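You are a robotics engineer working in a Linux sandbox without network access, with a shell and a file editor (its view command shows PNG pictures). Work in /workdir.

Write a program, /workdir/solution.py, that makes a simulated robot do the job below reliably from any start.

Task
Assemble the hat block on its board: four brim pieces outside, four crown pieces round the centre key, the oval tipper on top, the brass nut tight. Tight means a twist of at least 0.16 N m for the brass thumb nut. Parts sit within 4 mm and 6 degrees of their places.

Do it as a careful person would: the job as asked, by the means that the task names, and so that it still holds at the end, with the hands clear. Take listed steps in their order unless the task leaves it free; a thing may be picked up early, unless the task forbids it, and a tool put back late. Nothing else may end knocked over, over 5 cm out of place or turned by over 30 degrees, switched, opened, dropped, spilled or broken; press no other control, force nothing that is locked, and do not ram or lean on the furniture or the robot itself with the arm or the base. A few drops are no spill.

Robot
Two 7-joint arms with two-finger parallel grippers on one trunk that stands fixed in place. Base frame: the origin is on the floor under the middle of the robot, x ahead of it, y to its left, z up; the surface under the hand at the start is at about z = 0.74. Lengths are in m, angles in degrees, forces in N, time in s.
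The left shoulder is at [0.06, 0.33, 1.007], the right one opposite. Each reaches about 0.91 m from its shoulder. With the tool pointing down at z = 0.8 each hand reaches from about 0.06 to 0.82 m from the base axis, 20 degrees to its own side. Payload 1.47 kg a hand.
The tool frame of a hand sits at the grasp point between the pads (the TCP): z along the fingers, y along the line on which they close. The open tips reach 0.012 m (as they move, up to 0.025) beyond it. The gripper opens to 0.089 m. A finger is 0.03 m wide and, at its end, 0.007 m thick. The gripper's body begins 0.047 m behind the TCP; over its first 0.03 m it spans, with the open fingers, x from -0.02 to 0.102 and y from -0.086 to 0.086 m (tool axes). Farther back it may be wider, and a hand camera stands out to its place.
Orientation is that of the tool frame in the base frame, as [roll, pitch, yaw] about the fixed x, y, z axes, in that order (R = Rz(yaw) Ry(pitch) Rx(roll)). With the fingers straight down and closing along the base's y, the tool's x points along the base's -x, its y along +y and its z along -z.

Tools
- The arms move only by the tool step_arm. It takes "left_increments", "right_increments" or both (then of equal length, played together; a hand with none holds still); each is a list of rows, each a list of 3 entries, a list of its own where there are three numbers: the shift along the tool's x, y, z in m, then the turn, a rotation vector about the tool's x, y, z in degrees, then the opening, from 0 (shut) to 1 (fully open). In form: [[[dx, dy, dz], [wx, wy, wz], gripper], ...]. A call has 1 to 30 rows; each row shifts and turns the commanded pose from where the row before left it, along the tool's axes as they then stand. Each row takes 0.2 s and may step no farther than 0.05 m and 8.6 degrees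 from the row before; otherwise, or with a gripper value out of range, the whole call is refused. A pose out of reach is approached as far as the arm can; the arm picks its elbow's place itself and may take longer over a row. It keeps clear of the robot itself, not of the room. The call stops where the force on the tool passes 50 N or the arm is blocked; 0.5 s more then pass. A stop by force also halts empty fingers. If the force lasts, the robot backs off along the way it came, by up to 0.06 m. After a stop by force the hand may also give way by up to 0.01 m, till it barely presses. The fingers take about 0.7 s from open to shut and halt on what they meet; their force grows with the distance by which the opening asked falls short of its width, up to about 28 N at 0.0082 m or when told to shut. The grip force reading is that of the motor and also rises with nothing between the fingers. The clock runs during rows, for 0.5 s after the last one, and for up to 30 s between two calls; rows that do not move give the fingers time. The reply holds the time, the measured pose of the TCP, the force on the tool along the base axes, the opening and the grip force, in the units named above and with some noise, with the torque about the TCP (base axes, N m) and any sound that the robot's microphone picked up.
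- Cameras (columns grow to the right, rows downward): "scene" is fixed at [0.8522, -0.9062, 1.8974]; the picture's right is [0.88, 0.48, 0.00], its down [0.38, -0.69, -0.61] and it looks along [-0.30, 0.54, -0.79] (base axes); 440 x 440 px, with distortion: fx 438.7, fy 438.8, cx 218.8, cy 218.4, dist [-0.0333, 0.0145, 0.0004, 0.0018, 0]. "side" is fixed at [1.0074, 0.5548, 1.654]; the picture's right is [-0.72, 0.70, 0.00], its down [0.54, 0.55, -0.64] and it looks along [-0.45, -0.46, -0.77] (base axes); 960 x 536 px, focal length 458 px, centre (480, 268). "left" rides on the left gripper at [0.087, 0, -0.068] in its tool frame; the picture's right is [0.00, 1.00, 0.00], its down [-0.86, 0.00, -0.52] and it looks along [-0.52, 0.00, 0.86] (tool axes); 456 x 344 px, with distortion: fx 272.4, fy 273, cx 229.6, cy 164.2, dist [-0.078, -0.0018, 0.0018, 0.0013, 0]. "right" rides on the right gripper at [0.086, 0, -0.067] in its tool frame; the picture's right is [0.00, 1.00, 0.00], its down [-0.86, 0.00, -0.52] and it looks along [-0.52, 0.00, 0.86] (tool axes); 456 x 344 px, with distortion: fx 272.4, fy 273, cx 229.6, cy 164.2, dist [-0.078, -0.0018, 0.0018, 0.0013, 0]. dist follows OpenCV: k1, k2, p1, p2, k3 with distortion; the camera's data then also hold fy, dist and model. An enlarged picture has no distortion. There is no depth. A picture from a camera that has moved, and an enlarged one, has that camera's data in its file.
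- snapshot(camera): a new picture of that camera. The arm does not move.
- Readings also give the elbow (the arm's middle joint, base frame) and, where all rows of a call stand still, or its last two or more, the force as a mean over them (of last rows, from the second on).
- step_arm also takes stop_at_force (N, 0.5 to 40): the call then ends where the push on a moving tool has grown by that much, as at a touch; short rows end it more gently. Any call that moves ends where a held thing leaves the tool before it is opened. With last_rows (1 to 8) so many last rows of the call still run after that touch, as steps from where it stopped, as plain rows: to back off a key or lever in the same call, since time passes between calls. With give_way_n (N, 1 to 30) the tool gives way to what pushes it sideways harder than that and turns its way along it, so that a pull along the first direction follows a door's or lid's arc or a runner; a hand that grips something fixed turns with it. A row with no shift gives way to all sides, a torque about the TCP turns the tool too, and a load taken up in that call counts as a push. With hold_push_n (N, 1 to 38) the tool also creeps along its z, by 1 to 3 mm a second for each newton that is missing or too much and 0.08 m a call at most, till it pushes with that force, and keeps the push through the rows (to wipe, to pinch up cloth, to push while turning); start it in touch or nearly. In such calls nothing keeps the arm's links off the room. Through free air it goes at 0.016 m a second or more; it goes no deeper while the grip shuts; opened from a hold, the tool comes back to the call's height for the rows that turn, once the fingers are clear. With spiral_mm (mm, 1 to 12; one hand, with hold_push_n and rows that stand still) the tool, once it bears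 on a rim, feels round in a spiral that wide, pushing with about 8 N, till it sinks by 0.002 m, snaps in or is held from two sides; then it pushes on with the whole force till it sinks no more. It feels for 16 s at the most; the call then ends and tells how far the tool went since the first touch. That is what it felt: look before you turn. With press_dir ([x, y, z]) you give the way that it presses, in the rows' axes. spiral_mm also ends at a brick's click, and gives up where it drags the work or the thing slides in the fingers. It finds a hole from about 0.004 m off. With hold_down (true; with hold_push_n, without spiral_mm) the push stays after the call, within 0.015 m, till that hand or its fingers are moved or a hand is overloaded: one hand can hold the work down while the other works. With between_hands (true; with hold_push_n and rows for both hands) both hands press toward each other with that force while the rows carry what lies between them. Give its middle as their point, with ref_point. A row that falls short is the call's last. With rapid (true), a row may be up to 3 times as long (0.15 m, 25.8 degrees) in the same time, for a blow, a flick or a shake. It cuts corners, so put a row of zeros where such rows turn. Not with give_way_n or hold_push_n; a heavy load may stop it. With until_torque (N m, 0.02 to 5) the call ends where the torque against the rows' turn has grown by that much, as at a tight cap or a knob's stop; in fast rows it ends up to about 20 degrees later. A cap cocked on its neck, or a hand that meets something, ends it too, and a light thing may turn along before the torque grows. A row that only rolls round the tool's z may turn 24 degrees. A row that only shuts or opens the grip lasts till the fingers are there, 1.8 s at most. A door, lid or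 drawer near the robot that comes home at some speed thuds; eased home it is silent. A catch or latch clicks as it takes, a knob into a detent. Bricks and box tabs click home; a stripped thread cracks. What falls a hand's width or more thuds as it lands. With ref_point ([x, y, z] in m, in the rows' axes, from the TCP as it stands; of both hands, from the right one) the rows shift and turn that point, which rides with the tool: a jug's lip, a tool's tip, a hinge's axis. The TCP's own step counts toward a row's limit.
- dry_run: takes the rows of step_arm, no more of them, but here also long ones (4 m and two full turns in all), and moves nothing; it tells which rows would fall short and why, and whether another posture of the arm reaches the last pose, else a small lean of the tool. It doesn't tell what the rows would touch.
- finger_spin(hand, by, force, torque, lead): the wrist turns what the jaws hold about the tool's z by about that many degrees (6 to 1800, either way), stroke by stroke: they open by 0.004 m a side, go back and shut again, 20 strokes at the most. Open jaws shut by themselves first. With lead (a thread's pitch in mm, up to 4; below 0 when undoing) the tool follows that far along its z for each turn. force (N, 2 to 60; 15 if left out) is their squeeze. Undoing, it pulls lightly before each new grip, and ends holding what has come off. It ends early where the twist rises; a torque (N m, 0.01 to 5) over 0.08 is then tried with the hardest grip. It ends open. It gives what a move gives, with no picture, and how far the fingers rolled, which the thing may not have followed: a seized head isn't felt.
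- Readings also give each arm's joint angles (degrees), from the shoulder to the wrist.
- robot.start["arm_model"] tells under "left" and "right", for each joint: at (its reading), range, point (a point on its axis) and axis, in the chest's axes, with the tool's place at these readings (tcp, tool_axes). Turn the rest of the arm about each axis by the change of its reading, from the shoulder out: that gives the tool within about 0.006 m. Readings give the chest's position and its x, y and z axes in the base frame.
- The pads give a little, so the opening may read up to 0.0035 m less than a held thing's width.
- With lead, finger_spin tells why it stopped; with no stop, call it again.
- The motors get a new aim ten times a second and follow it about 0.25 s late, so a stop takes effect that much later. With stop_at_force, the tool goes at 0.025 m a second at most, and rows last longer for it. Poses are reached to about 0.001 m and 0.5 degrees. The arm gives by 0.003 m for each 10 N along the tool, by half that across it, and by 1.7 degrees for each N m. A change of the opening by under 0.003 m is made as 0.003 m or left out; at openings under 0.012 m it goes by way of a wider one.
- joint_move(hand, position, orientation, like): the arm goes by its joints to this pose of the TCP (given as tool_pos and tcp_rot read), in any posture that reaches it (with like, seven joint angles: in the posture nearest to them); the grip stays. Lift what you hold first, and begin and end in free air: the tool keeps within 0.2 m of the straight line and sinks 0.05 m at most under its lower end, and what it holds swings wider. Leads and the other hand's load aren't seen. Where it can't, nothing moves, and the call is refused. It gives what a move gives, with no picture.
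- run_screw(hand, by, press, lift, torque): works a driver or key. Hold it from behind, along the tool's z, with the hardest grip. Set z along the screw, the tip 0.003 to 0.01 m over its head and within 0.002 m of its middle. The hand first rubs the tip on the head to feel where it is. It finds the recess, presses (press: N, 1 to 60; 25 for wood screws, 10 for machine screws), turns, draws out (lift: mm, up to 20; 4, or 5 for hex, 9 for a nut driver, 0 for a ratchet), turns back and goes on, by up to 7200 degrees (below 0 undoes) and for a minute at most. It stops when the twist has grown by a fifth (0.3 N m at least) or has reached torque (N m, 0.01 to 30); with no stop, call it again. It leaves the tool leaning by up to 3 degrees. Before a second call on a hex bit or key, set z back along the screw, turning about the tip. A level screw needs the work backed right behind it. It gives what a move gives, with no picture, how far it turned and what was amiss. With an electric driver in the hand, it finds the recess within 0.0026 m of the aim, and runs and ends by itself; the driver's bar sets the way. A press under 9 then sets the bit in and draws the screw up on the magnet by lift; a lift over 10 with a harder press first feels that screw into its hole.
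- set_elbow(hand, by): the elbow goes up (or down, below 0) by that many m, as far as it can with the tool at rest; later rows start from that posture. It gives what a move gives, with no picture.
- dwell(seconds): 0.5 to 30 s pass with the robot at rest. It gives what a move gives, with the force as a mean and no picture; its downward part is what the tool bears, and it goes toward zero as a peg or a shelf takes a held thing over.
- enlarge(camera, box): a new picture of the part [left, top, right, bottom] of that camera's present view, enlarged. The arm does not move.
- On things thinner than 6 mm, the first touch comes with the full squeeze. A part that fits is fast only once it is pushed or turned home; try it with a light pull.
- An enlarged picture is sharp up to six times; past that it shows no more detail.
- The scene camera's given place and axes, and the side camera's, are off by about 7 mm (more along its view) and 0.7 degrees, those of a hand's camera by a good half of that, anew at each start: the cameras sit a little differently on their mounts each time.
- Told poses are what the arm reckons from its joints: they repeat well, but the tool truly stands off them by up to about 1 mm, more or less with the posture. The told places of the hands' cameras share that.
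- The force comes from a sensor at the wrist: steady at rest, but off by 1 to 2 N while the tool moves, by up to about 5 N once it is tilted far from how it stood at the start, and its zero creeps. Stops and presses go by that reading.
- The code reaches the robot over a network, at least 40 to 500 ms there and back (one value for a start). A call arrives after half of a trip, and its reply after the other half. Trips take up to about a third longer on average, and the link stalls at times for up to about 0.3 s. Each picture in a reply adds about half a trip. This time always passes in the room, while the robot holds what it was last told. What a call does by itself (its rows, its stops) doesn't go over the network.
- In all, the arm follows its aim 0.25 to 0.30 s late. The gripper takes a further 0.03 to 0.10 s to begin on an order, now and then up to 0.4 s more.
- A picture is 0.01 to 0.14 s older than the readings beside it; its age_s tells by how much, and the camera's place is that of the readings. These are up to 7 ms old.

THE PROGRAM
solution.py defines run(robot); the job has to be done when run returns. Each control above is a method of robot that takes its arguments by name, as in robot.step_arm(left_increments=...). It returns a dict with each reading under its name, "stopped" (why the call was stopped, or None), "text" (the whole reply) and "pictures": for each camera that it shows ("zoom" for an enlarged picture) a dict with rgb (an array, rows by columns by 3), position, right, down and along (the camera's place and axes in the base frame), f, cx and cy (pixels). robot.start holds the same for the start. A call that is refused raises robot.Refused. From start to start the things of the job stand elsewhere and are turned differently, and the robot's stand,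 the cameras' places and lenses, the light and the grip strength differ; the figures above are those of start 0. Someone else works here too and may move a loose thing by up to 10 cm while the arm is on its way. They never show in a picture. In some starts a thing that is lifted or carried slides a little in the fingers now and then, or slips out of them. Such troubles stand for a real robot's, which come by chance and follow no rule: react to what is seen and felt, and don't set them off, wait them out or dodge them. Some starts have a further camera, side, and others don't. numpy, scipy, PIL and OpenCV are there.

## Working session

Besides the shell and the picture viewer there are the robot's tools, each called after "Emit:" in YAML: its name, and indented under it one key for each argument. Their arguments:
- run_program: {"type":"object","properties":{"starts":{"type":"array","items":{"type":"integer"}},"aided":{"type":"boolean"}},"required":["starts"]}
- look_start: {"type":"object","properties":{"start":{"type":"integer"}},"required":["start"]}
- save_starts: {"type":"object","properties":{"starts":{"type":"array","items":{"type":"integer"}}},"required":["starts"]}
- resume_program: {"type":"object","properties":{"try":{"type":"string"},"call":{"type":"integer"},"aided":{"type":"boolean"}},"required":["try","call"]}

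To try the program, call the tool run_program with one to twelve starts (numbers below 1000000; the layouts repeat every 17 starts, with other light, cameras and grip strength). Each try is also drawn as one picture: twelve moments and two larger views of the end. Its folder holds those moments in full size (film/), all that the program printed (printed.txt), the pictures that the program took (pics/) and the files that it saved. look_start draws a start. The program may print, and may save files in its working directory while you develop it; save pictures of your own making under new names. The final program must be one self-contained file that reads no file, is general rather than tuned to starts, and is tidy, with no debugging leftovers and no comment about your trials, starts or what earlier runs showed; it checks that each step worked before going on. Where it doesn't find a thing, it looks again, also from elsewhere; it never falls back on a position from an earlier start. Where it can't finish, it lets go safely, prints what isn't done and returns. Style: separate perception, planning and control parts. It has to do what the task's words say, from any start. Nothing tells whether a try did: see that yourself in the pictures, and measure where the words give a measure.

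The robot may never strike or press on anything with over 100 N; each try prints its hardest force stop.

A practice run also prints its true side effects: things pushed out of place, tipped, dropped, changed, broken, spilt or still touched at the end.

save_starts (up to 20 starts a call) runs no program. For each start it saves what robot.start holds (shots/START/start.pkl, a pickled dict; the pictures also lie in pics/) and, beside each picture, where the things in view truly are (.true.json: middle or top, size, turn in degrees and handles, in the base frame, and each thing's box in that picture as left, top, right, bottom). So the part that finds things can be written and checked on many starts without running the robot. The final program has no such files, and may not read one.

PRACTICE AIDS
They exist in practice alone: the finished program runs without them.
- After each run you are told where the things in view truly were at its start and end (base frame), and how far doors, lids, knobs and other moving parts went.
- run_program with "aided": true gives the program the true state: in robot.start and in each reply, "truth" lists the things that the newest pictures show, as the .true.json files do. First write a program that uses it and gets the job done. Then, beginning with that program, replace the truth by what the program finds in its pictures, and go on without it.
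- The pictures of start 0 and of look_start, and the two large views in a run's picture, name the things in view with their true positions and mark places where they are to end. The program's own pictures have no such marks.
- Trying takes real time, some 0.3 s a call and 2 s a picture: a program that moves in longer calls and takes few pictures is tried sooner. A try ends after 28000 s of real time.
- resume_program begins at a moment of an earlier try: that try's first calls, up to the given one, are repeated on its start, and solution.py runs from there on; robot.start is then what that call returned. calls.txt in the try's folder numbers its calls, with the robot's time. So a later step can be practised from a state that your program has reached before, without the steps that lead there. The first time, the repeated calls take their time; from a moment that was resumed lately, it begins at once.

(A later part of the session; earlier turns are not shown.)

```bash
cd /workdir; sed -n 75,300p all_truth.txt | cut -c1-150 | awk '{ if ($1=="---") print $1,$2; else print }' | sed 's/\[0.74, [0-9.]*\]//'; python3 -c "
from PIL import Image
import pickle
ims=[]
for i in range(17):
    s=pickle.load(open(f'shots/{i}/start.pkl','rb'))
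    ims.append(Image.fromarray(s['pictures']['scene']['rgb']))
print([im.size for im in ims])
W=Image.new('RGB',(440*4,440*2))
for i in range(8): W.paste(ims[i].resize((440,440)),((i%4)*440,(i//4)*440))
W.save('m1.png')
W=Image.new('RGB',(440*4,440*3))
for i in range(8,17): W.paste(ims[i].resize((440,440)),(((i-8)%4)*440,((i-8)//4)*440))
W.save('m2.png')
"
```

```text
   short crown piece [0.466, -0.169, 0.79] [0.066, 0.054, 0.1] -29.0 0 
   long crown piece [0.619, -0.177, 0.79] [0.182, 0.054, 0.1] -28.0 0 
   long crown piece [0.614, -0.333, 0.79] [0.182, 0.054, 0.1] 151.0 0 
   centre key block [0.388, -0.342, 0.798] [0.06, 0.054, 0.117] 158.0 0 
   oval tipper [0.316, -0.101, 0.75] [0.124, 0.052, 0.021] -95.0 0 
   brass thumb nut [0.403, -0.263, 0.75] [0.038, 0.038, 0.02] -170.0 0 
   blocked hat [0.81, 0.15, 0.792] [0.26, 0.26, 0.104] -90.0 0 
--- 6
   block board [0.5, -0.02, 0.817] [0.317, 0.285, 0.154] -90.0 0 
   long brim piece [0.372, 0.318, 0.751] [0.253, 0.088, 0.023] 94.0 0 
   long brim piece [0.527, 0.302, 0.751] [0.253, 0.088, 0.023] -94.0 0 
   short brim piece [0.684, 0.236, 0.751] [0.067, 0.151, 0.023] 33.0 0 
   short brim piece [0.869, 0.302, 0.751] [0.067, 0.151, 0.023] 143.0 0 
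   short crown piece [0.39, -0.553, 0.79] [0.066, 0.054, 0.1] -137.0 0 
   short crown piece [0.474, -0.26, 0.79] [0.066, 0.054, 0.1] -47.0 0 
   long crown piece [0.666, -0.293, 0.79] [0.182, 0.054, 0.1] 147.0 0 
   long crown piece [0.665, -0.501, 0.79] [0.182, 0.054, 0.1] 27.0 0 
   centre key block [0.515, -0.479, 0.798] [0.06, 0.054, 0.117] -97.0 0 
   oval tipper [0.355, -0.287, 0.75] [0.124, 0.052, 0.021] -100.0 0 
   brass thumb nut [0.386, -0.43, 0.75] [0.038, 0.038, 0.02] 27.0 0 
--- 7
   block board [0.436, 0.053, 0.817] [0.317, 0.285, 0.154] -93.0 0 
   long brim piece [0.347, 0.428, 0.751] [0.253, 0.088, 0.023] -93.0 0 
   long brim piece [0.494, 0.446, 0.751] [0.253, 0.088, 0.023] -97.0 0 
   short brim piece [0.701, 0.269, 0.751] [0.067, 0.151, 0.023] -100.0 0 
   short brim piece [0.674, 0.504, 0.751] [0.067, 0.151, 0.023] 31.0 0 
   short crown piece [0.448, -0.194, 0.79] [0.066, 0.054, 0.1] -67.0 0 
   short crown piece [0.425, -0.299, 0.79] [0.066, 0.054, 0.1] 105.0 0 
   long crown piece [0.617, -0.185, 0.79] [0.182, 0.054, 0.1] -15.0 0 
   long crown piece [0.687, -0.368, 0.79] [0.182, 0.054, 0.1] 49.0 0 
   centre key block [0.484, -0.429, 0.798] [0.06, 0.054, 0.117] -7.0 0 
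   oval tipper [0.345, -0.262, 0.75] [0.124, 0.052, 0.021] -92.0 0 
   brass thumb nut [0.386, -0.391, 0.75] [0.038, 0.038, 0.02] 81.0 0 
   blocked hat [0.81, 0.05, 0.792] [0.26, 0.26, 0.104] -90.0 0 
--- 8
   block board [0.596, 0.098, 0.817] [0.317, 0.285, 0.154] -99.0 0 
   long brim piece [0.413, 0.444, 0.751] [0.253, 0.088, 0.023] 91.0 0 
   long brim piece [0.558, 0.457, 0.751] [0.253, 0.088, 0.023] -72.0 0 
   short brim piece [0.822, 0.369, 0.751] [0.067, 0.151, 0.023] 67.0 0 
   short brim piece [0.742, 0.55, 0.751] [0.067, 0.151, 0.023] -138.0 0 
   short crown piece [0.519, -0.149, 0.79] [0.066, 0.054, 0.1] -86.0 0 
   short crown piece [0.518, -0.291, 0.79] [0.066, 0.054, 0.1] 54.0 0 
   long crown piece [0.774, -0.133, 0.79] [0.182, 0.054, 0.1] 175.0 0 
   long crown piece [0.702, -0.272, 0.79] [0.182, 0.054, 0.1] -161.0 0 
   centre key block [0.704, -0.408, 0.798] [0.06, 0.054, 0.117] 123.0 0 
   oval tipper [0.378, -0.202, 0.75] [0.124, 0.052, 0.021] 113.0 0 
   brass thumb nut [0.521, -0.39, 0.75] [0.038, 0.038, 0.02] -144.0 0 
--- 9
   block board [0.442, 0.112, 0.817] [0.317, 0.285, 0.154] -94.0 0 
   long brim piece [0.349, 0.51, 0.751] [0.253, 0.088, 0.023] -100.0 0 
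   long brim piece [0.477, 0.45, 0.751] [0.253, 0.088, 0.023] -92.0 0 
   short brim piece [0.682, 0.335, 0.751] [0.067, 0.151, 0.023] -86.0 0 
   short brim piece [0.65, 0.499, 0.751] [0.067, 0.151, 0.023] 75.0 0 
   short crown piece [0.655, -0.112, 0.79] [0.066, 0.054, 0.1] -136.0 0 
   short crown piece [0.521, -0.131, 0.79] [0.066, 0.054, 0.1] -110.0 0 
   long crown piece [0.546, -0.411, 0.79] [0.182, 0.054, 0.1] 169.0 0 
   long crown piece [0.645, -0.244, 0.79] [0.182, 0.054, 0.1] 178.0 0 
   centre key block [0.5, -0.233, 0.798] [0.06, 0.054, 0.117] -67.0 0 
   oval tipper [0.354, -0.174, 0.75] [0.124, 0.052, 0.021] -122.0 0 
   brass thumb nut [0.392, -0.353, 0.75] [0.038, 0.038, 0.02] 50.0 0 
--- 10
   block board [0.424, 0.085, 0.817] [0.317, 0.285, 0.154] 87.0 0 
   long brim piece [0.28, 0.425, 0.751] [0.253, 0.088, 0.023] -89.0 0 
   long brim piece [0.442, 0.442, 0.751] [0.253, 0.088, 0.023] 94.0 0 
   short brim piece [0.676, 0.389, 0.751] [0.067, 0.151, 0.023] 92.0 0 
   short brim piece [0.617, 0.567, 0.751] [0.067, 0.151, 0.023] 124.0 0 
   short crown piece [0.448, -0.162, 0.79] [0.066, 0.054, 0.1] 49.0 0 
   short crown piece [0.294, -0.43, 0.79] [0.066, 0.054, 0.1] 95.0 0 
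   long crown piece [0.634, -0.151, 0.79] [0.182, 0.054, 0.1] -173.0 0 
   long crown piece [0.533, -0.292, 0.79] [0.182, 0.054, 0.1] -179.0 0 
   centre key block [0.377, -0.343, 0.798] [0.06, 0.054, 0.117] -83.0 0 
   oval tipper [0.317, -0.168, 0.75] [0.124, 0.052, 0.021] -86.0 0 
   brass thumb nut [0.23, 0.036, 0.75] [0.038, 0.038, 0.02] 138.0 0 
   blocked hat [0.76, 0.1, 0.792] [0.26, 0.26, 0.104] -90.0 0 
--- 11
   block board [0.486, 0.167, 0.817] [0.317, 0.285, 0.154] -90.0 0 
   long brim piece [0.392, 0.544, 0.751] [0.253, 0.088, 0.023] -96.0 0 
   long brim piece [0.525, 0.503, 0.751] [0.253, 0.088, 0.023] -91.0 0 
   short brim piece [0.7, 0.425, 0.751] [0.067, 0.151, 0.023] 98.0 0 
   short brim piece [0.699, 0.577, 0.751] [0.067, 0.151, 0.023] 74.0 0 
   short crown piece [0.488, -0.046, 0.79] [0.066, 0.054, 0.1] -84.0 0 
   short crown piece [0.454, -0.137, 0.79] [0.066, 0.054, 0.1] -76.0 0 
   long crown piece [0.642, -0.066, 0.79] [0.182, 0.054, 0.1] 14.0 0 
   long crown piece [0.56, -0.25, 0.79] [0.182, 0.054, 0.1] 72.0 0 
   centre key block [0.431, -0.303, 0.798] [0.06, 0.054, 0.117] 8.0 0 
   oval tipper [0.348, -0.101, 0.75] [0.124, 0.052, 0.021] -92.0 0 
   brass thumb nut [0.364, -0.22, 0.75] [0.038, 0.038, 0.02] -119.0 0 
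--- 12
   block board [0.407, 0.122, 0.817] [0.317, 0.285, 0.154] -88.0 0 
   long brim piece [0.289, 0.462, 0.751] [0.253, 0.088, 0.023] 84.0 0 
   long brim piece [0.42, 0.431, 0.751] [0.253, 0.088, 0.023] -84.0 0 
   short brim piece [0.663, 0.416, 0.751] [0.067, 0.151, 0.023] -113.0 0 
   short brim piece [0.638, 0.568, 0.751] [0.067, 0.151, 0.023] -73.0 0 
   short crown piece [0.362, -0.125, 0.79] [0.066, 0.054, 0.1] -89.0 0 
   short crown piece [0.664, -0.067, 0.79] [0.066, 0.054, 0.1] 57.0 0 
   long crown piece [0.493, -0.154, 0.79] [0.182, 0.054, 0.1] -120.0 0 
   long crown piece [0.397, -0.386, 0.79] [0.182, 0.054, 0.1] 98.0 0 
   centre key block [0.635, -0.339, 0.798] [0.06, 0.054, 0.117] -54.0 0 
   oval tipper [0.253, -0.182, 0.75] [0.124, 0.052, 0.021] -141.0 0 
   brass thumb nut [0.314, -0.317, 0.75] [0.038, 0.038, 0.02] -90.0 0 
--- 13
   block board [0.45, -0.02, 0.817] [0.317, 0.285, 0.154] -90.0 0 
   long brim piece [0.336, 0.331, 0.751] [0.253, 0.088, 0.023] -102.0 0 
   long brim piece [0.524, 0.321, 0.751] [0.253, 0.088, 0.023] -112.0 0 
   short brim piece [0.837, 0.275, 0.751] [0.067, 0.151, 0.023] 92.0 0 
   short brim piece [0.612, 0.534, 0.751] [0.067, 0.151, 0.023] -92.0 0 
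   short crown piece [0.531, -0.327, 0.79] [0.066, 0.054, 0.1] 151.0 0 
   short crown piece [0.362, -0.373, 0.79] [0.066, 0.054, 0.1] 179.0 0 
   long crown piece [0.665, -0.231, 0.79] [0.182, 0.054, 0.1] -177.0 0 
   long crown piece [0.746, -0.374, 0.79] [0.182, 0.054, 0.1] -54.0 0 
   centre key block [0.558, -0.54, 0.798] [0.06, 0.054, 0.117] -49.0 0 
   oval tipper [0.325, -0.261, 0.75] [0.124, 0.052, 0.021] -56.0 0 
   brass thumb nut [0.29, -0.489, 0.75] [0.038, 0.038, 0.02] 0.0 0 
--- 14
   block board [0.466, 0.082, 0.817] [0.317, 0.285, 0.154] -89.0 0 
   long brim piece [0.352, 0.431, 0.751] [0.253, 0.088, 0.023] -95.0 0 
   long brim piece [0.5, 0.392, 0.751] [0.253, 0.088, 0.023] 92.0 0 
   short brim piece [0.759, 0.392, 0.751] [0.067, 0.151, 0.023] 85.0 0 
   short brim piece [0.648, 0.488, 0.751] [0.067, 0.151, 0.023] -88.0 0 
   short crown piece [0.413, -0.164, 0.79] [0.066, 0.054, 0.1] -54.0 0 
   short crown piece [0.325, -0.327, 0.79] [0.066, 0.054, 0.1] -84.0 0 
   long crown piece [0.604, -0.156, 0.79] [0.182, 0.054, 0.1] 24.0 0 
   long crown piece [0.647, -0.388, 0.79] [0.182, 0.054, 0.1] -57.0 0 
   centre key block [0.375, -0.442, 0.798] [0.06, 0.054, 0.117] 87.0 0 
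   oval tipper [0.31, -0.181, 0.75] [0.124, 0.052, 0.021] -104.0 0 
   brass thumb nut [0.469, -0.309, 0.75] [0.038, 0.038, 0.02] 122.0 0 
--- 15
   block board [0.479, 0.132, 0.817] [0.317, 0.285, 0.154] 173.0 0 
   long brim piece [0.352, 0.47, 0.751] [0.253, 0.088, 0.023] -91.0 0 
   long brim piece [0.484, 0.494, 0.751] [0.253, 0.088, 0.023] -82.0 0 
   short brim piece [0.669, 0.433, 0.751] [0.067, 0.151, 0.023] 85.0 0 
   short brim piece [0.652, 0.607, 0.751] [0.067, 0.151, 0.023] 93.0 0 
   short crown piece [0.431, -0.174, 0.79] [0.066, 0.054, 0.1] 122.0 0 
   short crown piece [0.617, -0.332, 0.79] [0.066, 0.054, 0.1] -150.0 0 
   long crown piece [0.589, -0.093, 0.79] [0.182, 0.054, 0.1] 9.0 0 
   long crown piece [0.686, -0.239, 0.79] [0.182, 0.054, 0.1] -6.0 0 
   centre key block [0.363, -0.368, 0.798] [0.06, 0.054, 0.117] -116.0 0 
   oval tipper [0.321, -0.189, 0.75] [0.124, 0.052, 0.021] 101.0 0 
   brass thumb nut [0.511, -0.194, 0.75] [0.038, 0.038, 0.02] -9.0 0 
   blocked hat [0.81, 0.15, 0.792] [0.26, 0.26, 0.104] -90.0 0 
--- 16
   block board [0.445, 0.088, 0.817] [0.317, 0.285, 0.154] -93.0 0 
   long brim piece [0.29, 0.403, 0.751] [0.253, 0.088, 0.023] -96.0 0 
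   long brim piece [0.434, 0.399, 0.751] [0.253, 0.088, 0.023] -89.0 0 
   short brim piece [0.634, 0.364, 0.751] [0.067, 0.151, 0.023] 65.0 0 
   short brim piece [0.595, 0.576, 0.751] [0.067, 0.151, 0.023] 84.0 0 
   short crown piece [0.414, -0.137, 0.79] [0.066, 0.054, 0.1] -107.0 0 
   short crown piece [0.386, -0.24, 0.79] [0.066, 0.054, 0.1] 79.0 0 
   long crown piece [0.576, -0.129, 0.79] [0.182, 0.054, 0.1] -3.0 0 
   long crown piece [0.538, -0.301, 0.79] [0.182, 0.054, 0.1] -1.0 0 
   centre key block [0.426, -0.455, 0.798] [0.06, 0.054, 0.117] -114.0 0 
   oval tipper [0.286, -0.176, 0.75] [0.124, 0.052, 0.021] -108.0 0 
   brass thumb nut [0.383, -0.355, 0.75] [0.038, 0.038, 0.02] 102.0 0 
   blocked hat [0.76, 0.1, 0.792] [0.26, 0.26, 0.104] -90.0 0 
[(440, 440), (440, 440), (440, 440), (440, 440), (440, 440), (440, 440), (440, 440), (440, 440), (440, 440), (440, 440), (440, 440), (440, 440), (440, 440), (440, 440), (440, 440), (440, 440), (440, 440)]
```

View /workdir/m1.png

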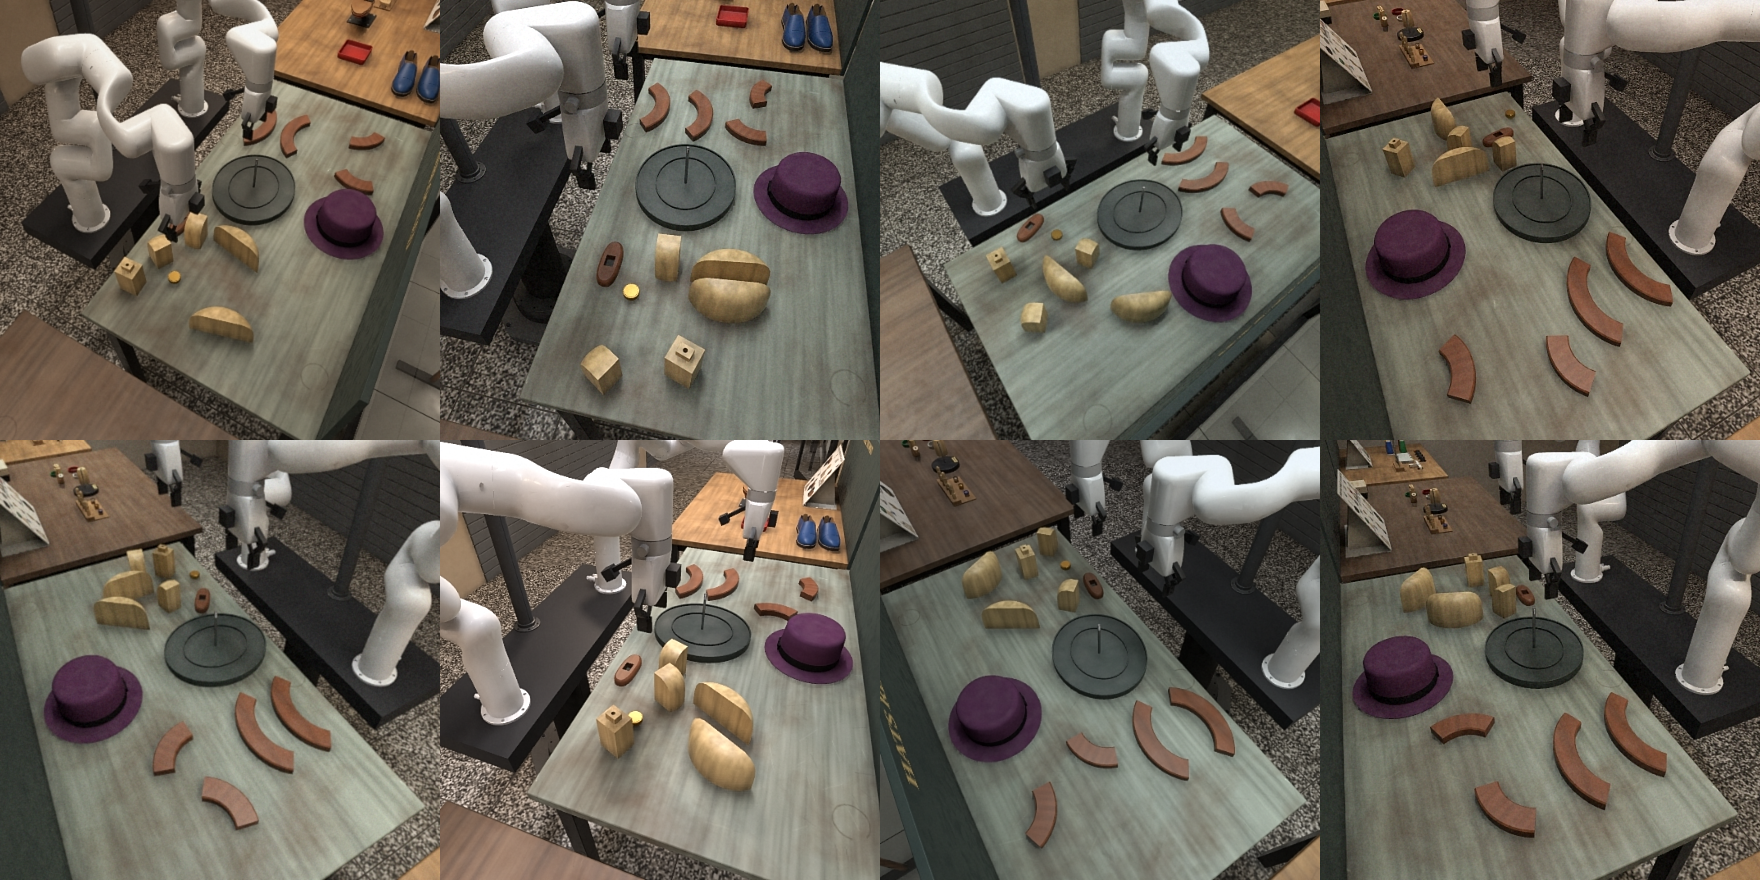

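View /workdir/m2.png

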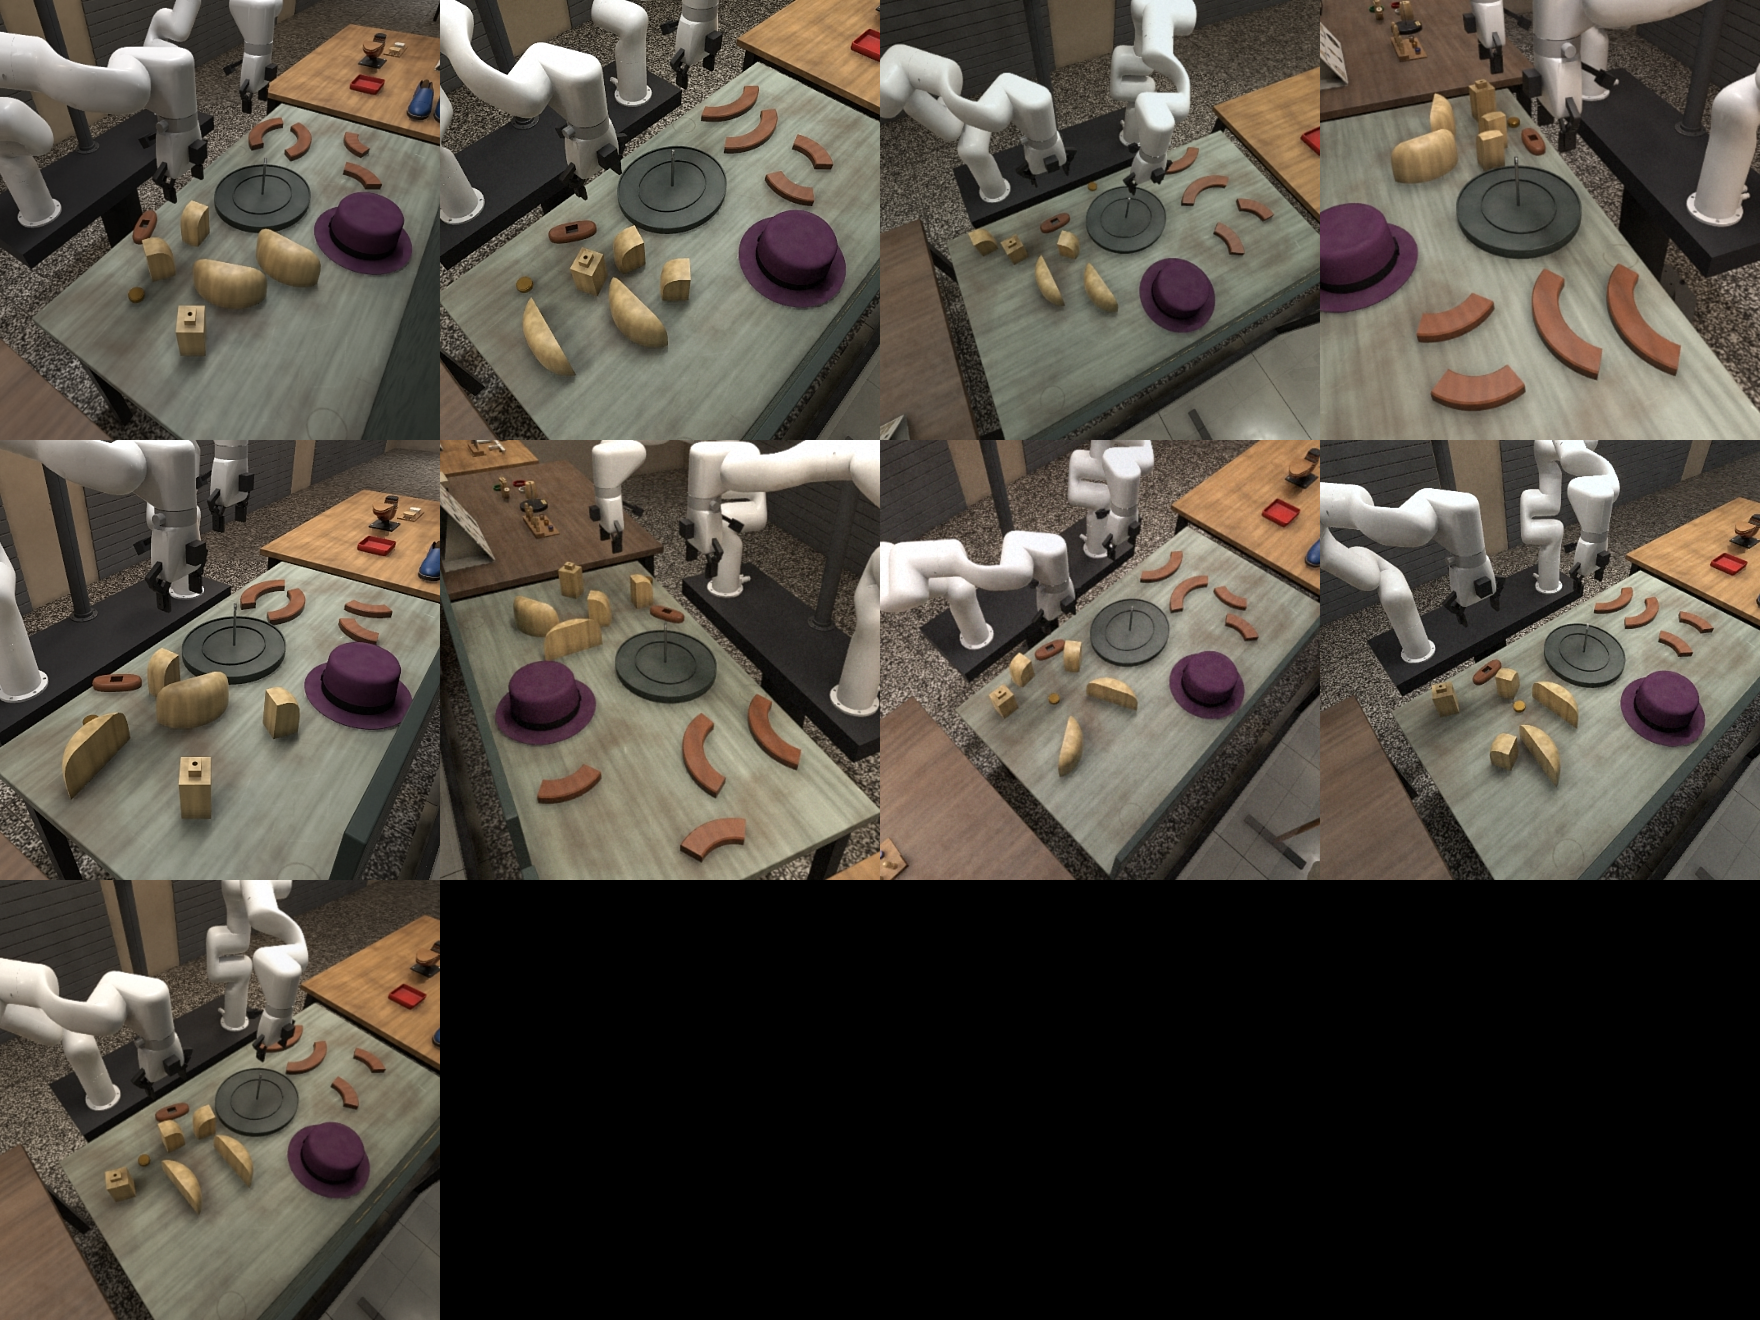

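```bash
mkdir -p /workdir/dev; cd /workdir; cat > dev/base.py <<'EOF'
import numpy as np, cv2, pickle, time, os
from scipy.spatial.transform import Rotation as Rot

def rpy2R(rpy): return Rot.from_euler('xyz', rpy, degrees=True).as_matrix()
def Rz(d): return Rot.from_euler('z', d, degrees=True).as_matrix()
DOWN = np.diag([-1., 1., -1.])
def tool_R(yaw, tilt=0.0):
    # tilt>0: the fingers lean towards the camera's side (camera looks straighter down)
    return Rz(yaw) @ DOWN @ Rot.from_euler('y', tilt, degrees=True).as_matrix()

class Ex:
    def __init__(s, robot):
        s.r = robot; s.last = robot.start; s.grip = {'left':1., 'right':1.}; s.n=0; s.log=[]
        s.cmd = {h: s.pose(h) for h in ('left','right')}
    def pose(s, h): return np.array(s.last[h+'_tool_pos']), rpy2R(s.last[h+'_tcp_rot'])
    def rows(s, h, p, R, g=None, step=0.04, ang=8.0):
        p0, R0 = s.pose(h); p=np.array(p,float)
        g = s.grip[h] if g is None else g
        rv = Rot.from_matrix(R0.T@R).as_rotvec()
        n = max(1, int(np.ceil(max(np.linalg.norm(p-p0)/step, np.degrees(np.linalg.norm(rv))/ang))))
        out=[]; Rc=R0
        for i in range(n):
            out.append([(Rc.T@(p-p0)/n).tolist(), np.degrees(rv/n).tolist(), g])
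            Rc = Rc@Rot.from_rotvec(rv/n).as_matrix()
        s.grip[h]=g
        return out
    def move(s, h, p, R, g=None, step=0.04, ang=8.0, **kw):
        rows = s.rows(h,p,R,g,step,ang)
        while rows:
            t=time.time()
            s.last = s.r.step_arm(**{h+'_increments': rows[:30]}, **kw); rows=rows[30:]
            if s.last['stopped']: print('STOP', s.last['stopped']); break
        pp,RR=s.pose(h)
        print('move',h,np.round(p,4),'err',np.round((pp-p)*1000,1),round(np.degrees(Rot.from_matrix(RR.T@R).magnitude()),2),'t',s.last['time'],'pics',list(s.last.get('pictures',{})),'q',s.last[h+'_joint angles'])
        return s.last
    def save(s, rep, tag):
        pickle.dump(rep, open(f'{tag}.pkl','wb'))
    def snap(s, cam, tag):
        rep = s.r.snapshot(camera=cam); s.save(rep, tag); return rep
    def zoom(s, cam, box, tag):
        rep = s.r.enlarge(camera=cam, box=[int(b) for b in box]); s.save(rep, tag); return rep
    def look(s, h, target, dist, yaw, tilt):
        R = tool_R(yaw, tilt)
        cam = np.array(target) - dist * (R@np.array([-0.517,0,0.856]))
        return s.move(h, cam - R@np.array([0.087,0,-0.068]), R)
EOF
cat dev/base.py > solution.py; cat >> solution.py <<'EOF'

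def run(robot):
    e = Ex(robot)
    print(os.getcwd(), [a for a in dir(robot) if not a.startswith('_')])
    r=e.look('left', [0.48,0.046,0.76], 0.34, 0, 20)
    print(r['text']); print({k:v for k,v in r.items() if k not in('text','pictures')})
    r=e.snap('left','board_a'); print(r['text'], list(r))
    r=e.zoom('left',[0,0,456,344],'board_a_z'); print(r['text']); print({k:(v.shape if k=='rgb' else v) for k,v in r['pictures']['zoom'].items()})
    r=e.zoom('left',[100,40,360,300],'board_a_z2'); print({k:(v.shape if k=='rgb' else v) for k,v in r['pictures']['zoom'].items()})
    r=e.zoom('left',[200,130,260,190],'board_a_z3'); print({k:(v.shape if k=='rgb' else v) for k,v in r['pictures']['zoom'].items()})
    r=e.zoom('scene',[100,200,200,300],'sc_z'); print({k:(v.shape if k=='rgb' else v) for k,v in r['pictures']['zoom'].items()})
    r=e.zoom('side',[380,110,500,220],'si_z'); print({k:(v.shape if k=='rgb' else v) for k,v in r['pictures']['zoom'].items()})
    r=robot.dry_run(left_increments=[[[-0.5,0,0],[0,0,0],1]]); print(r)
    r=robot.dry_run(left_increments=[[[0,0,0],[0,0,170],1]]); print(r)
    r=robot.dry_run(left_increments=[[[0,0,0],[0,0,-170],1]]); print(r)
EOF
```

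```text
(no output)
```

Emit:
run_program:
  starts: [0]
  aided: true

```text
start 0: the program ran to its end; ended at 7 s after 10 calls; force stops 0; side effects: none; picture: runs/003_start0/film.png
truly, at the start (base frame, m): block board middle [0.48, 0.046, 0.817], turned -90.0 degrees; long brim piece middle [0.367, 0.357, 0.751], turned -91.0 degrees; long brim piece middle [0.491, 0.375, 0.751], turned 95.0 degrees; short brim piece middle [0.781, 0.25, 0.751], turned -97.0 degrees; short brim piece middle [0.753, 0.477, 0.751], turned -47.0 degrees; short crown piece middle [0.412, -0.235, 0.79], turned -83.0 degrees; short crown piece middle [0.35, -0.347, 0.79], turned 151.0 degrees; long crown piece middle [0.556, -0.203, 0.79], turned -13.0 degrees; long crown piece middle [0.631, -0.454, 0.79], turned 15.0 degrees; centre key block middle [0.332, -0.469, 0.798], turned -177.0 degrees; oval tipper middle [0.335, -0.199, 0.75], turned 90.0 degrees; brass thumb nut middle [0.43, -0.391, 0.75], turned -8.0 degrees; blocked hat middle [0.81, 0.05, 0.792], turned -90.0 degrees
truly, at the end (base frame, m): block board middle [0.48, 0.046, 0.817], turned -90.0 degrees; long brim piece middle [0.367, 0.357, 0.751], turned -91.0 degrees; long brim piece middle [0.491, 0.375, 0.751], turned 95.0 degrees; short brim piece middle [0.781, 0.25, 0.751], turned -97.0 degrees; short brim piece middle [0.753, 0.477, 0.751], turned -47.0 degrees; short crown piece middle [0.412, -0.235, 0.79], turned -83.0 degrees; short crown piece middle [0.35, -0.347, 0.79], turned 151.0 degrees; long crown piece middle [0.556, -0.203, 0.79], turned -13.0 degrees; long crown piece middle [0.631, -0.454, 0.79], turned 15.0 degrees; centre key block middle [0.332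, -0.469, 0.798], turned -177.0 degrees; oval tipper middle [0.335, -0.199, 0.75], turned 90.0 degrees; brass thumb nut middle [0.43, -0.391, 0.75], turned -8.0 degrees; blocked hat middle [0.81, 0.05, 0.792], turned -90.0 degrees
054, 0.117], 'yaw': -177.0, 'tilt': 0, 'foot_top_z': [0.74, 0.857]}, {'name': 'oval tipper', 'centre': [0.335, -0.199, 0.75], 'size': [0.124, 0.052, 0.021], 'yaw': 90.0, 'tilt': 0, 'foot_top_z': [0.74, 0.761]}, {'name': 'brass thumb nut', 'centre': [0.43, -0.391, 0.75], 'size': [0.038, 0.038, 0.02], 'yaw': -8.0, 'tilt': 0, 'foot_top_z': [0.74, 0.76]}, {'name': 'blocked hat', 'centre': [0.81, 0.05, 0.792], 'size': [0.26, 0.26, 0.104], 'yaw': -90.0, 'tilt': 0, 'foot_top_z': [0.74, 0.844]}], 'pictures': {}}
{'stopped': None, 'text': 'every row is in reach', 'every row is in reach': '', 'truth': [{'name': 'block board', 'centre': [0.48, 0.046, 0.817], 'size': [0.317, 0.285, 0.154], 'yaw': -90.0, 'tilt': 0, 'foot_top_z': [0.74, 0.894]}, {'name': 'long brim piece', 'centre': [0.367, 0.357, 0.751], 'size': [0.253, 0.088, 0.023], 'yaw': -91.0, 'tilt': 0, 'foot_top_z': [0.74, 0.763]}, {'name': 'long brim piece', 'centre': [0.491, 0.375, 0.751], 'size': [0.253, 0.088, 0.023], 'yaw': 95.0, 'tilt': 0, 'foot_top_z': [0.74, 0.763]}, {'name': 'short brim piece', 'centre': [0.781, 0.25, 0.751], 'size': [0.067, 0.151, 0.023], 'yaw': -97.0, 'tilt': 0, 'foot_top_z': [0.74, 0.763]}, {'name': 'short brim piece', 'centre': [0.753, 0.477, 0.751], 'size': [0.067, 0.151, 0.023], 'yaw': -47.0, 'tilt': 0, 'foot_top_z': [0.74, 0.763]}, {'name': 'short crown piece', 'centre': [0.412, -0.235, 0.79], 'size': [0.066, 0.054, 0.1], 'yaw': -83.0, 'tilt': 0, 'foot_top_z': [0.74, 0.84]}, {'name': 'short crown piece', 'centre': [0.35, -0.347, 0.79], 'size': [0.066, 0.054, 0.1], 'yaw':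 151.0, 'tilt': 0, 'foot_top_z': [0.74, 0.84]}, {'name': 'long crown piece', 'centre': [0.556, -0.203, 0.79], 'size': [0.182, 0.054, 0.1], 'yaw': -13.0, 'tilt': 0, 'foot_top_z': [0.74, 0.84]}, {'name': 'long crown piece', 'centre': [0.631, -0.454, 0.79], 'size': [0.182, 0.054, 0.1], 'yaw': 15.0, 'tilt': 0, 'foot_top_z': [0.74, 0.84]}, {'name': 'centre key block', 'centre': [0.332, -0.469, 0.798], 'size': [0.06, 0.054, 0.117], 'yaw': -177.0, 'tilt': 0, 'foot_top_z': [0.74, 0.857]}, {'name': 'oval tipper', 'centre': [0.335, -0.199, 0.75], 'size': [0.124, 0.052, 0.021], 'yaw': 90.0, 'tilt': 0, 'foot_top_z': [0.74, 0.761]}, {'name': 'brass thumb nut', 'centre': [0.43, -0.391, 0.75], 'size': [0.038, 0.038, 0.02], 'yaw': -8.0, 'tilt': 0, 'foot_top_z': [0.74, 0.76]}, {'name': 'blocked hat', 'centre': [0.81, 0.05, 0.792], 'size': [0.26, 0.26, 0.104], 'yaw': -90.0, 'tilt': 0, 'foot_top_z': [0.74, 0.844]}], 'pictures': {}}
```

```bash
cd /workdir; ls -R runs/003_start0 | head -60; sed "s/'truth': \[.*\]}\]/TRUTH/" runs/003_start0/printed.txt | cut -c1-700; cat runs/003_start0/calls.txt | cut -c1-200
```

```text
runs/003_start0:
board_a.pkl
board_a_z.pkl
board_a_z2.pkl
board_a_z3.pkl
calls.txt
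film
film.png
pics
printed.txt
sc_z.pkl
si_z.pkl
solution.py

runs/003_start0/film:
00_0s.png
01_0s.png
02_0s.png
03_6s.png
04_6s.png
05_6s.png
06_6s.png
07_6s.png
08_6s.png
09_7s.png
10_7s.png
11_7s.png

runs/003_start0/pics:
000_left.json
000_left.png
000_right.json
000_right.png
000_scene.json
000_scene.png
000_side.json
000_side.png
002_left.json
002_left.png
003_zoom.json
003_zoom.png
004_zoom.json
004_zoom.png
005_zoom.json
005_zoom.png
006_zoom.json
006_zoom.png
007_zoom.json
007_zoom.png
/workdir/runs/003_start0 ['Refused', 'start']
move left [0.4729 0.046  1.    ] err [0.2 0.4 0.2] 0.19 t 1.5 pics [] q [25.9, 20.0, 4.7, 84.3, 8.4, 93.1, -150.4]
time: 1.5
left_tool_pos: [0.4731, 0.0464, 1.0002]
left_tcp_rot: [179.9, -20.1, 179.9]
left_wrist_force: [-0.2, -0.1, 0.2]
left_ft_torque: [0.0, -0.06, 0.0]
left_finger_gap: 0.0889
left_finger_force: 0.1
left_joint angles: [25.9, 20.0, 4.7, 84.3, 8.4, 93.1, -150.4]
left_elbow: [0.1931, 0.261, 1.2639]
right_tool_pos: [0.4784, -0.3914, 1.0595]
right_tcp_rot: [-179.8, 0.1, -179.8]
right_wrist_force: [-0.3, 0.1, 0.0]
right_ft_torque: [-0.02, -0.04, 0.0]
right_finger_gap: 0.0889
right_finger_force: 0.0
right_joint angles: [-69.0, -19.5, 51.8, 113.1, 15.4, 79.6, 158.2]
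right_elbow: [0.074, -0.2521, 1.2941]
left joints allow a turn about the tool's z of: [30.0, -340.0]
chest position: [0.0, -0.0001, 1.0069]
chest axes: [[1.0, -0.0001, 0.0], [0.0001, 1.0, 0.0], [0.0, 0.0, 1.0]]
{'stopped': None, 'time': 1.5, 'left_tool_pos': [0.4731, 0.0464, 1.0002], 'left_tcp_rot': [179.9, -20.1, 179.9], 'left_wrist_force': [-0.2, -0.1, 0.2], 'left_ft_torque': [0.0, -0.06, 0.0], 'left_finger_gap': 0.0889, 'left_finger_force': 0.1, 'left_joint angles': [25.9, 20.0, 4.7, 84.3, 8.4, 93.1, -150.4], 'left_elbow': [0.1931, 0.261, 1.2639], 'right_tool_pos': [0.4784, -0.3914, 1.0595], 'right_tcp_rot': [-179.8, 0.1, -179.8], 'right_wrist_force': [-0.3, 0.1, 0.0], 'right_ft_torque': [-0.02, -0.04, 0.0], 'right_finger_gap': 0.0889, 'right_finger_force': 0.0, 'right_joint angles': [-69.0, -19.5, 51.8, 113.1, 15.4, 79.6, 158.2], 'right_elbow': [0.074, -0.2521, 1.2941], "left joints allow a tur
taken ['stopped', 'text', 'taken', 'truth', 'pictures']
0.89 times; it has an f, cx and cy of its own
{'position': array([0.415 , 0.0478, 1.0937]), 'right': array([0.0024, 1.    , 0.0012]), 'down': array([ 0.9813, -0.0026,  0.1923]), 'along': array([ 1.923e-01,  7.000e-04, -9.813e-01]), 'f': 241.5, 'cx': 231.4, 'cy': 166.0, 'age_s': 0.024, 'rgb': (347, 456, 3)}
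{'position': array([0.415 , 0.0478, 1.0937]), 'right': array([0.0024, 1.    , 0.0012]), 'down': array([ 0.9813, -0.0026,  0.1923]), 'along': array([ 1.923e-01,  7.000e-04, -9.813e-01]), 'f': 349.5, 'cx': 227.8, 'cy': 165.9, 'age_s': 0.055, 'rgb': (347, 456, 3)}
{'position': array([0.415 , 0.0478, 1.0936]), 'right': array([0.0024, 1.    , 0.0012]), 'down': array([ 0.9813, -0.0026,  0.1922]), 'along': array([ 1.922e-01,  8.000e-04, -9.813e-01]), 'f': 1572.2, 'cx': 225.7, 'cy': 197.8, 'age_s': 0.033, 'rgb': (347, 456, 3)}
{'position': array([ 0.8522, -0.9062,  1.8974]), 'right': array([0.8758, 0.4826, 0.    ]), 'down': array([ 0.3818, -0.6928, -0.6117]), 'along': array([-0.2952,  0.5358, -0.7911]), 'f': 1919.0, 'cx': 522.3, 'cy': 81.2, 'age_s': 0.033, 'rgb': (440, 440, 3)}
{'position': array([1.0074, 0.5548, 1.654 ]), 'right': array([-0.7162,  0.6979,  0.    ]), 'down': array([ 0.5366,  0.5508, -0.6393]), 'along': array([-0.4461, -0.4579, -0.769 ]), 'f': 2233.4, 'cx': 674.9, 'cy': 769.9, 'age_s': 0.032, 'rgb': (536, 960, 3)}
{'stopped': None, 'text': 'left hand would fall short: row 1 (row 1: the arm is stretched; short by 0.36 m and 0.0 degrees; no clear posture reaches the last pose from here)', 'left hand would fall short': 'row 1 (row 1: the arm is stretched; short by 0.36 m and 0.0 degrees; no clear posture reaches the last pose from here)', TRUTH, 'pictures': {}}
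{'stopped': None, 'text': 'left hand would fall short: row 1 (row 1: joint 7 at its end (1 is at the shoulder); short by 0.001 m and 92.0 degrees; another posture of the arm reaches the last pose)', 'left hand would fall short': 'row 1 (row 1: joint 7 at its end (1 is at the shoulder); short by 0.001 m and 92.0 degrees; another posture of the arm reaches the last pose)', TRUTH, 'pictures': {}}
{'stopped': None, 'text': 'every row is in reach', 'every row is in reach': '', TRUTH, 'pictures': {}}
1 1.5 s step_arm
2 2.0 s snapshot
3 2.6 s enlarge
4 3.3 s enlarge
5 3.9 s enlarge
6 4.5 s enlarge
7 5.0 s enlarge
8 5.5 s dry_run
9 5.9 s dry_run
10 6.3 s dry_run
```

```bash
cd /workdir; cat > dev/mont.py <<'EOF'
import sys
from PIL import Image, ImageDraw
def mont(files,out,cols=3,scale=1.0,label=True):
    ims=[Image.open(f).convert('RGB') for f in files]
    w=max(i.width for i in ims); h=max(i.height for i in ims)
    w=int(w*scale);h=int(h*scale)
    rows=(len(ims)+cols-1)//cols
    W=Image.new('RGB',(w*cols,h*rows))
    for k,i in enumerate(ims):
        i=i.resize((int(i.width*scale),int(i.height*scale)),Image.BICUBIC)
        if label: ImageDraw.Draw(i).text((3,3),files[k].split('/')[-1],fill=(255,255,0))
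        W.paste(i,((k%cols)*w,(k//cols)*h))
    W.save(out)
if __name__=='__main__':
    mont(sys.argv[4:],sys.argv[1],int(sys.argv[2]),float(sys.argv[3]))
EOF
python3 dev/mont.py m1.png 3 1.2 runs/003_start0/pics/00[2-6]_*.png
```

```text
(no output)
```

View /workdir/m1.png

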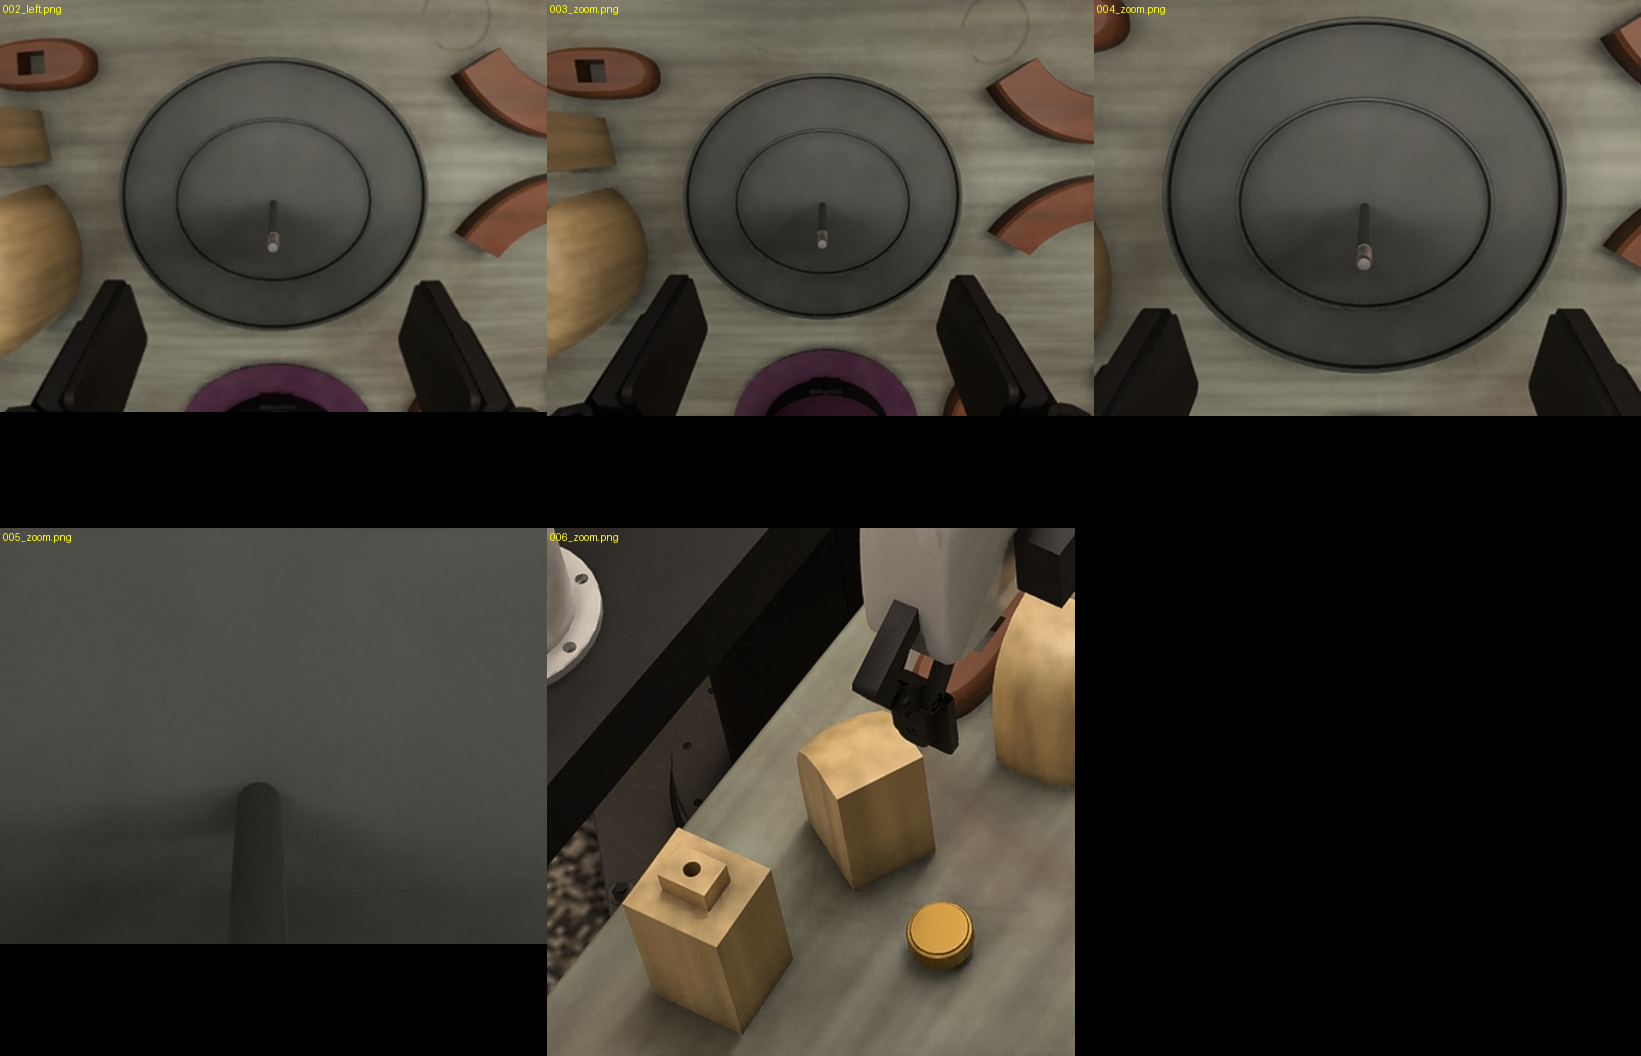

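View /workdir/runs/003_start0/pics/007_zoom.png

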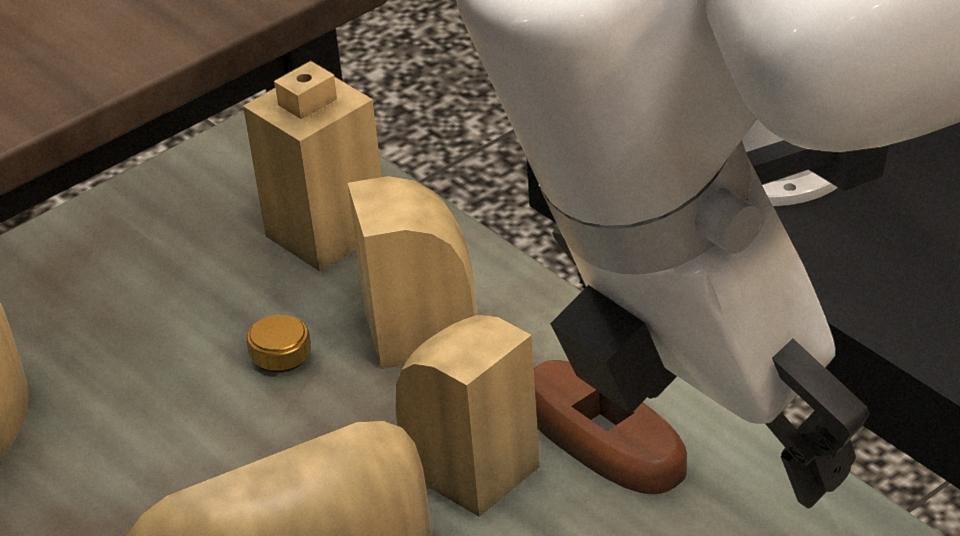

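```bash
cd /workdir; cat >> dev/base.py <<'EOF'
    def project(s, h, P):
        p,R = s.pose(h); c = p+R@np.array([0.087,0,-0.068])
        ax = R@np.array([[0,1,0],[-0.856,0,-0.517],[-0.517,0,0.856]]).T
        q=(np.atleast_2d(P)-c)@ax
        return q[:,:2]/q[:,2:]*272+[229.6,164.2], q[:,2]
    def shoot(s,h,P,rad,tag):
        uv,d=s.project(h,P); r=rad/d[0]*272; u,v=uv[0]
        box=[max(0,u-r*1.3),max(0,v-r),min(456,u+r*1.3),min(344,v+r)]
        s.zoom(h,box,tag)
EOF
cat dev/base.py > solution.py; cat >> solution.py <<'EOF'

def run(robot):
    e = Ex(robot)
    e.move('right',[0.35,-0.45,1.08],tool_R(30))
    B=[0.48,0.046,0.76]
    for k,yaw in enumerate([0,60,120,180,240]):
        e.look('left', B, 0.30, yaw, 15)
        e.snap('left',f'board{k}_w')
        e.shoot('left',B,0.16,f'board{k}')
        e.shoot('left',[0.48,0.046,0.885],0.025,f'tip{k}')
        if k in (0,3):
            for j,(dx,dy) in enumerate([(0.14,0),(0.08,0),(-0.08,0),(-0.14,0),(0,0.155),(0,0.095)]):
                e.shoot('left',[0.48+dx,0.046+dy,0.76],0.03,f'lip{k}_{j}')
    for k,yaw in enumerate([240,180,90,0]):
        e.look('left', [0.491,0.375,0.75], 0.26, yaw, 10)
        e.shoot('left',[0.491,0.375,0.75],0.13,f'lb{k}')
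    for k,yaw in enumerate([0,90,180]):
        e.look('left', [0.753,0.477,0.75], 0.26, yaw, 0 if yaw==0 else -10)
        e.shoot('left',[0.753,0.477,0.75],0.085,f'sb{k}')
    e.move('left',[0.35,0.45,1.08],tool_R(180))
    objs=dict(key=([0.332,-0.469,0.80],0.08),sc=([0.35,-0.347,0.79],0.07),lc=([0.631,-0.454,0.79],0.10),tp=([0.335,-0.199,0.75],0.065),nut=([0.43,-0.391,0.75],0.028))
    for k,yaw in enumerate([30,90,150,210,270]):
        for n,(P,rad) in objs.items():
            e.look('right',P,0.30,yaw,(-10,10,-10,20,-10)[k])
            e.shoot('right',P,rad,f'{n}{k}')
            if n=='key': e.shoot('right',[0.332,-0.469,0.85],0.04,f'keytop{k}')
EOF
```

```text
(no output)
```

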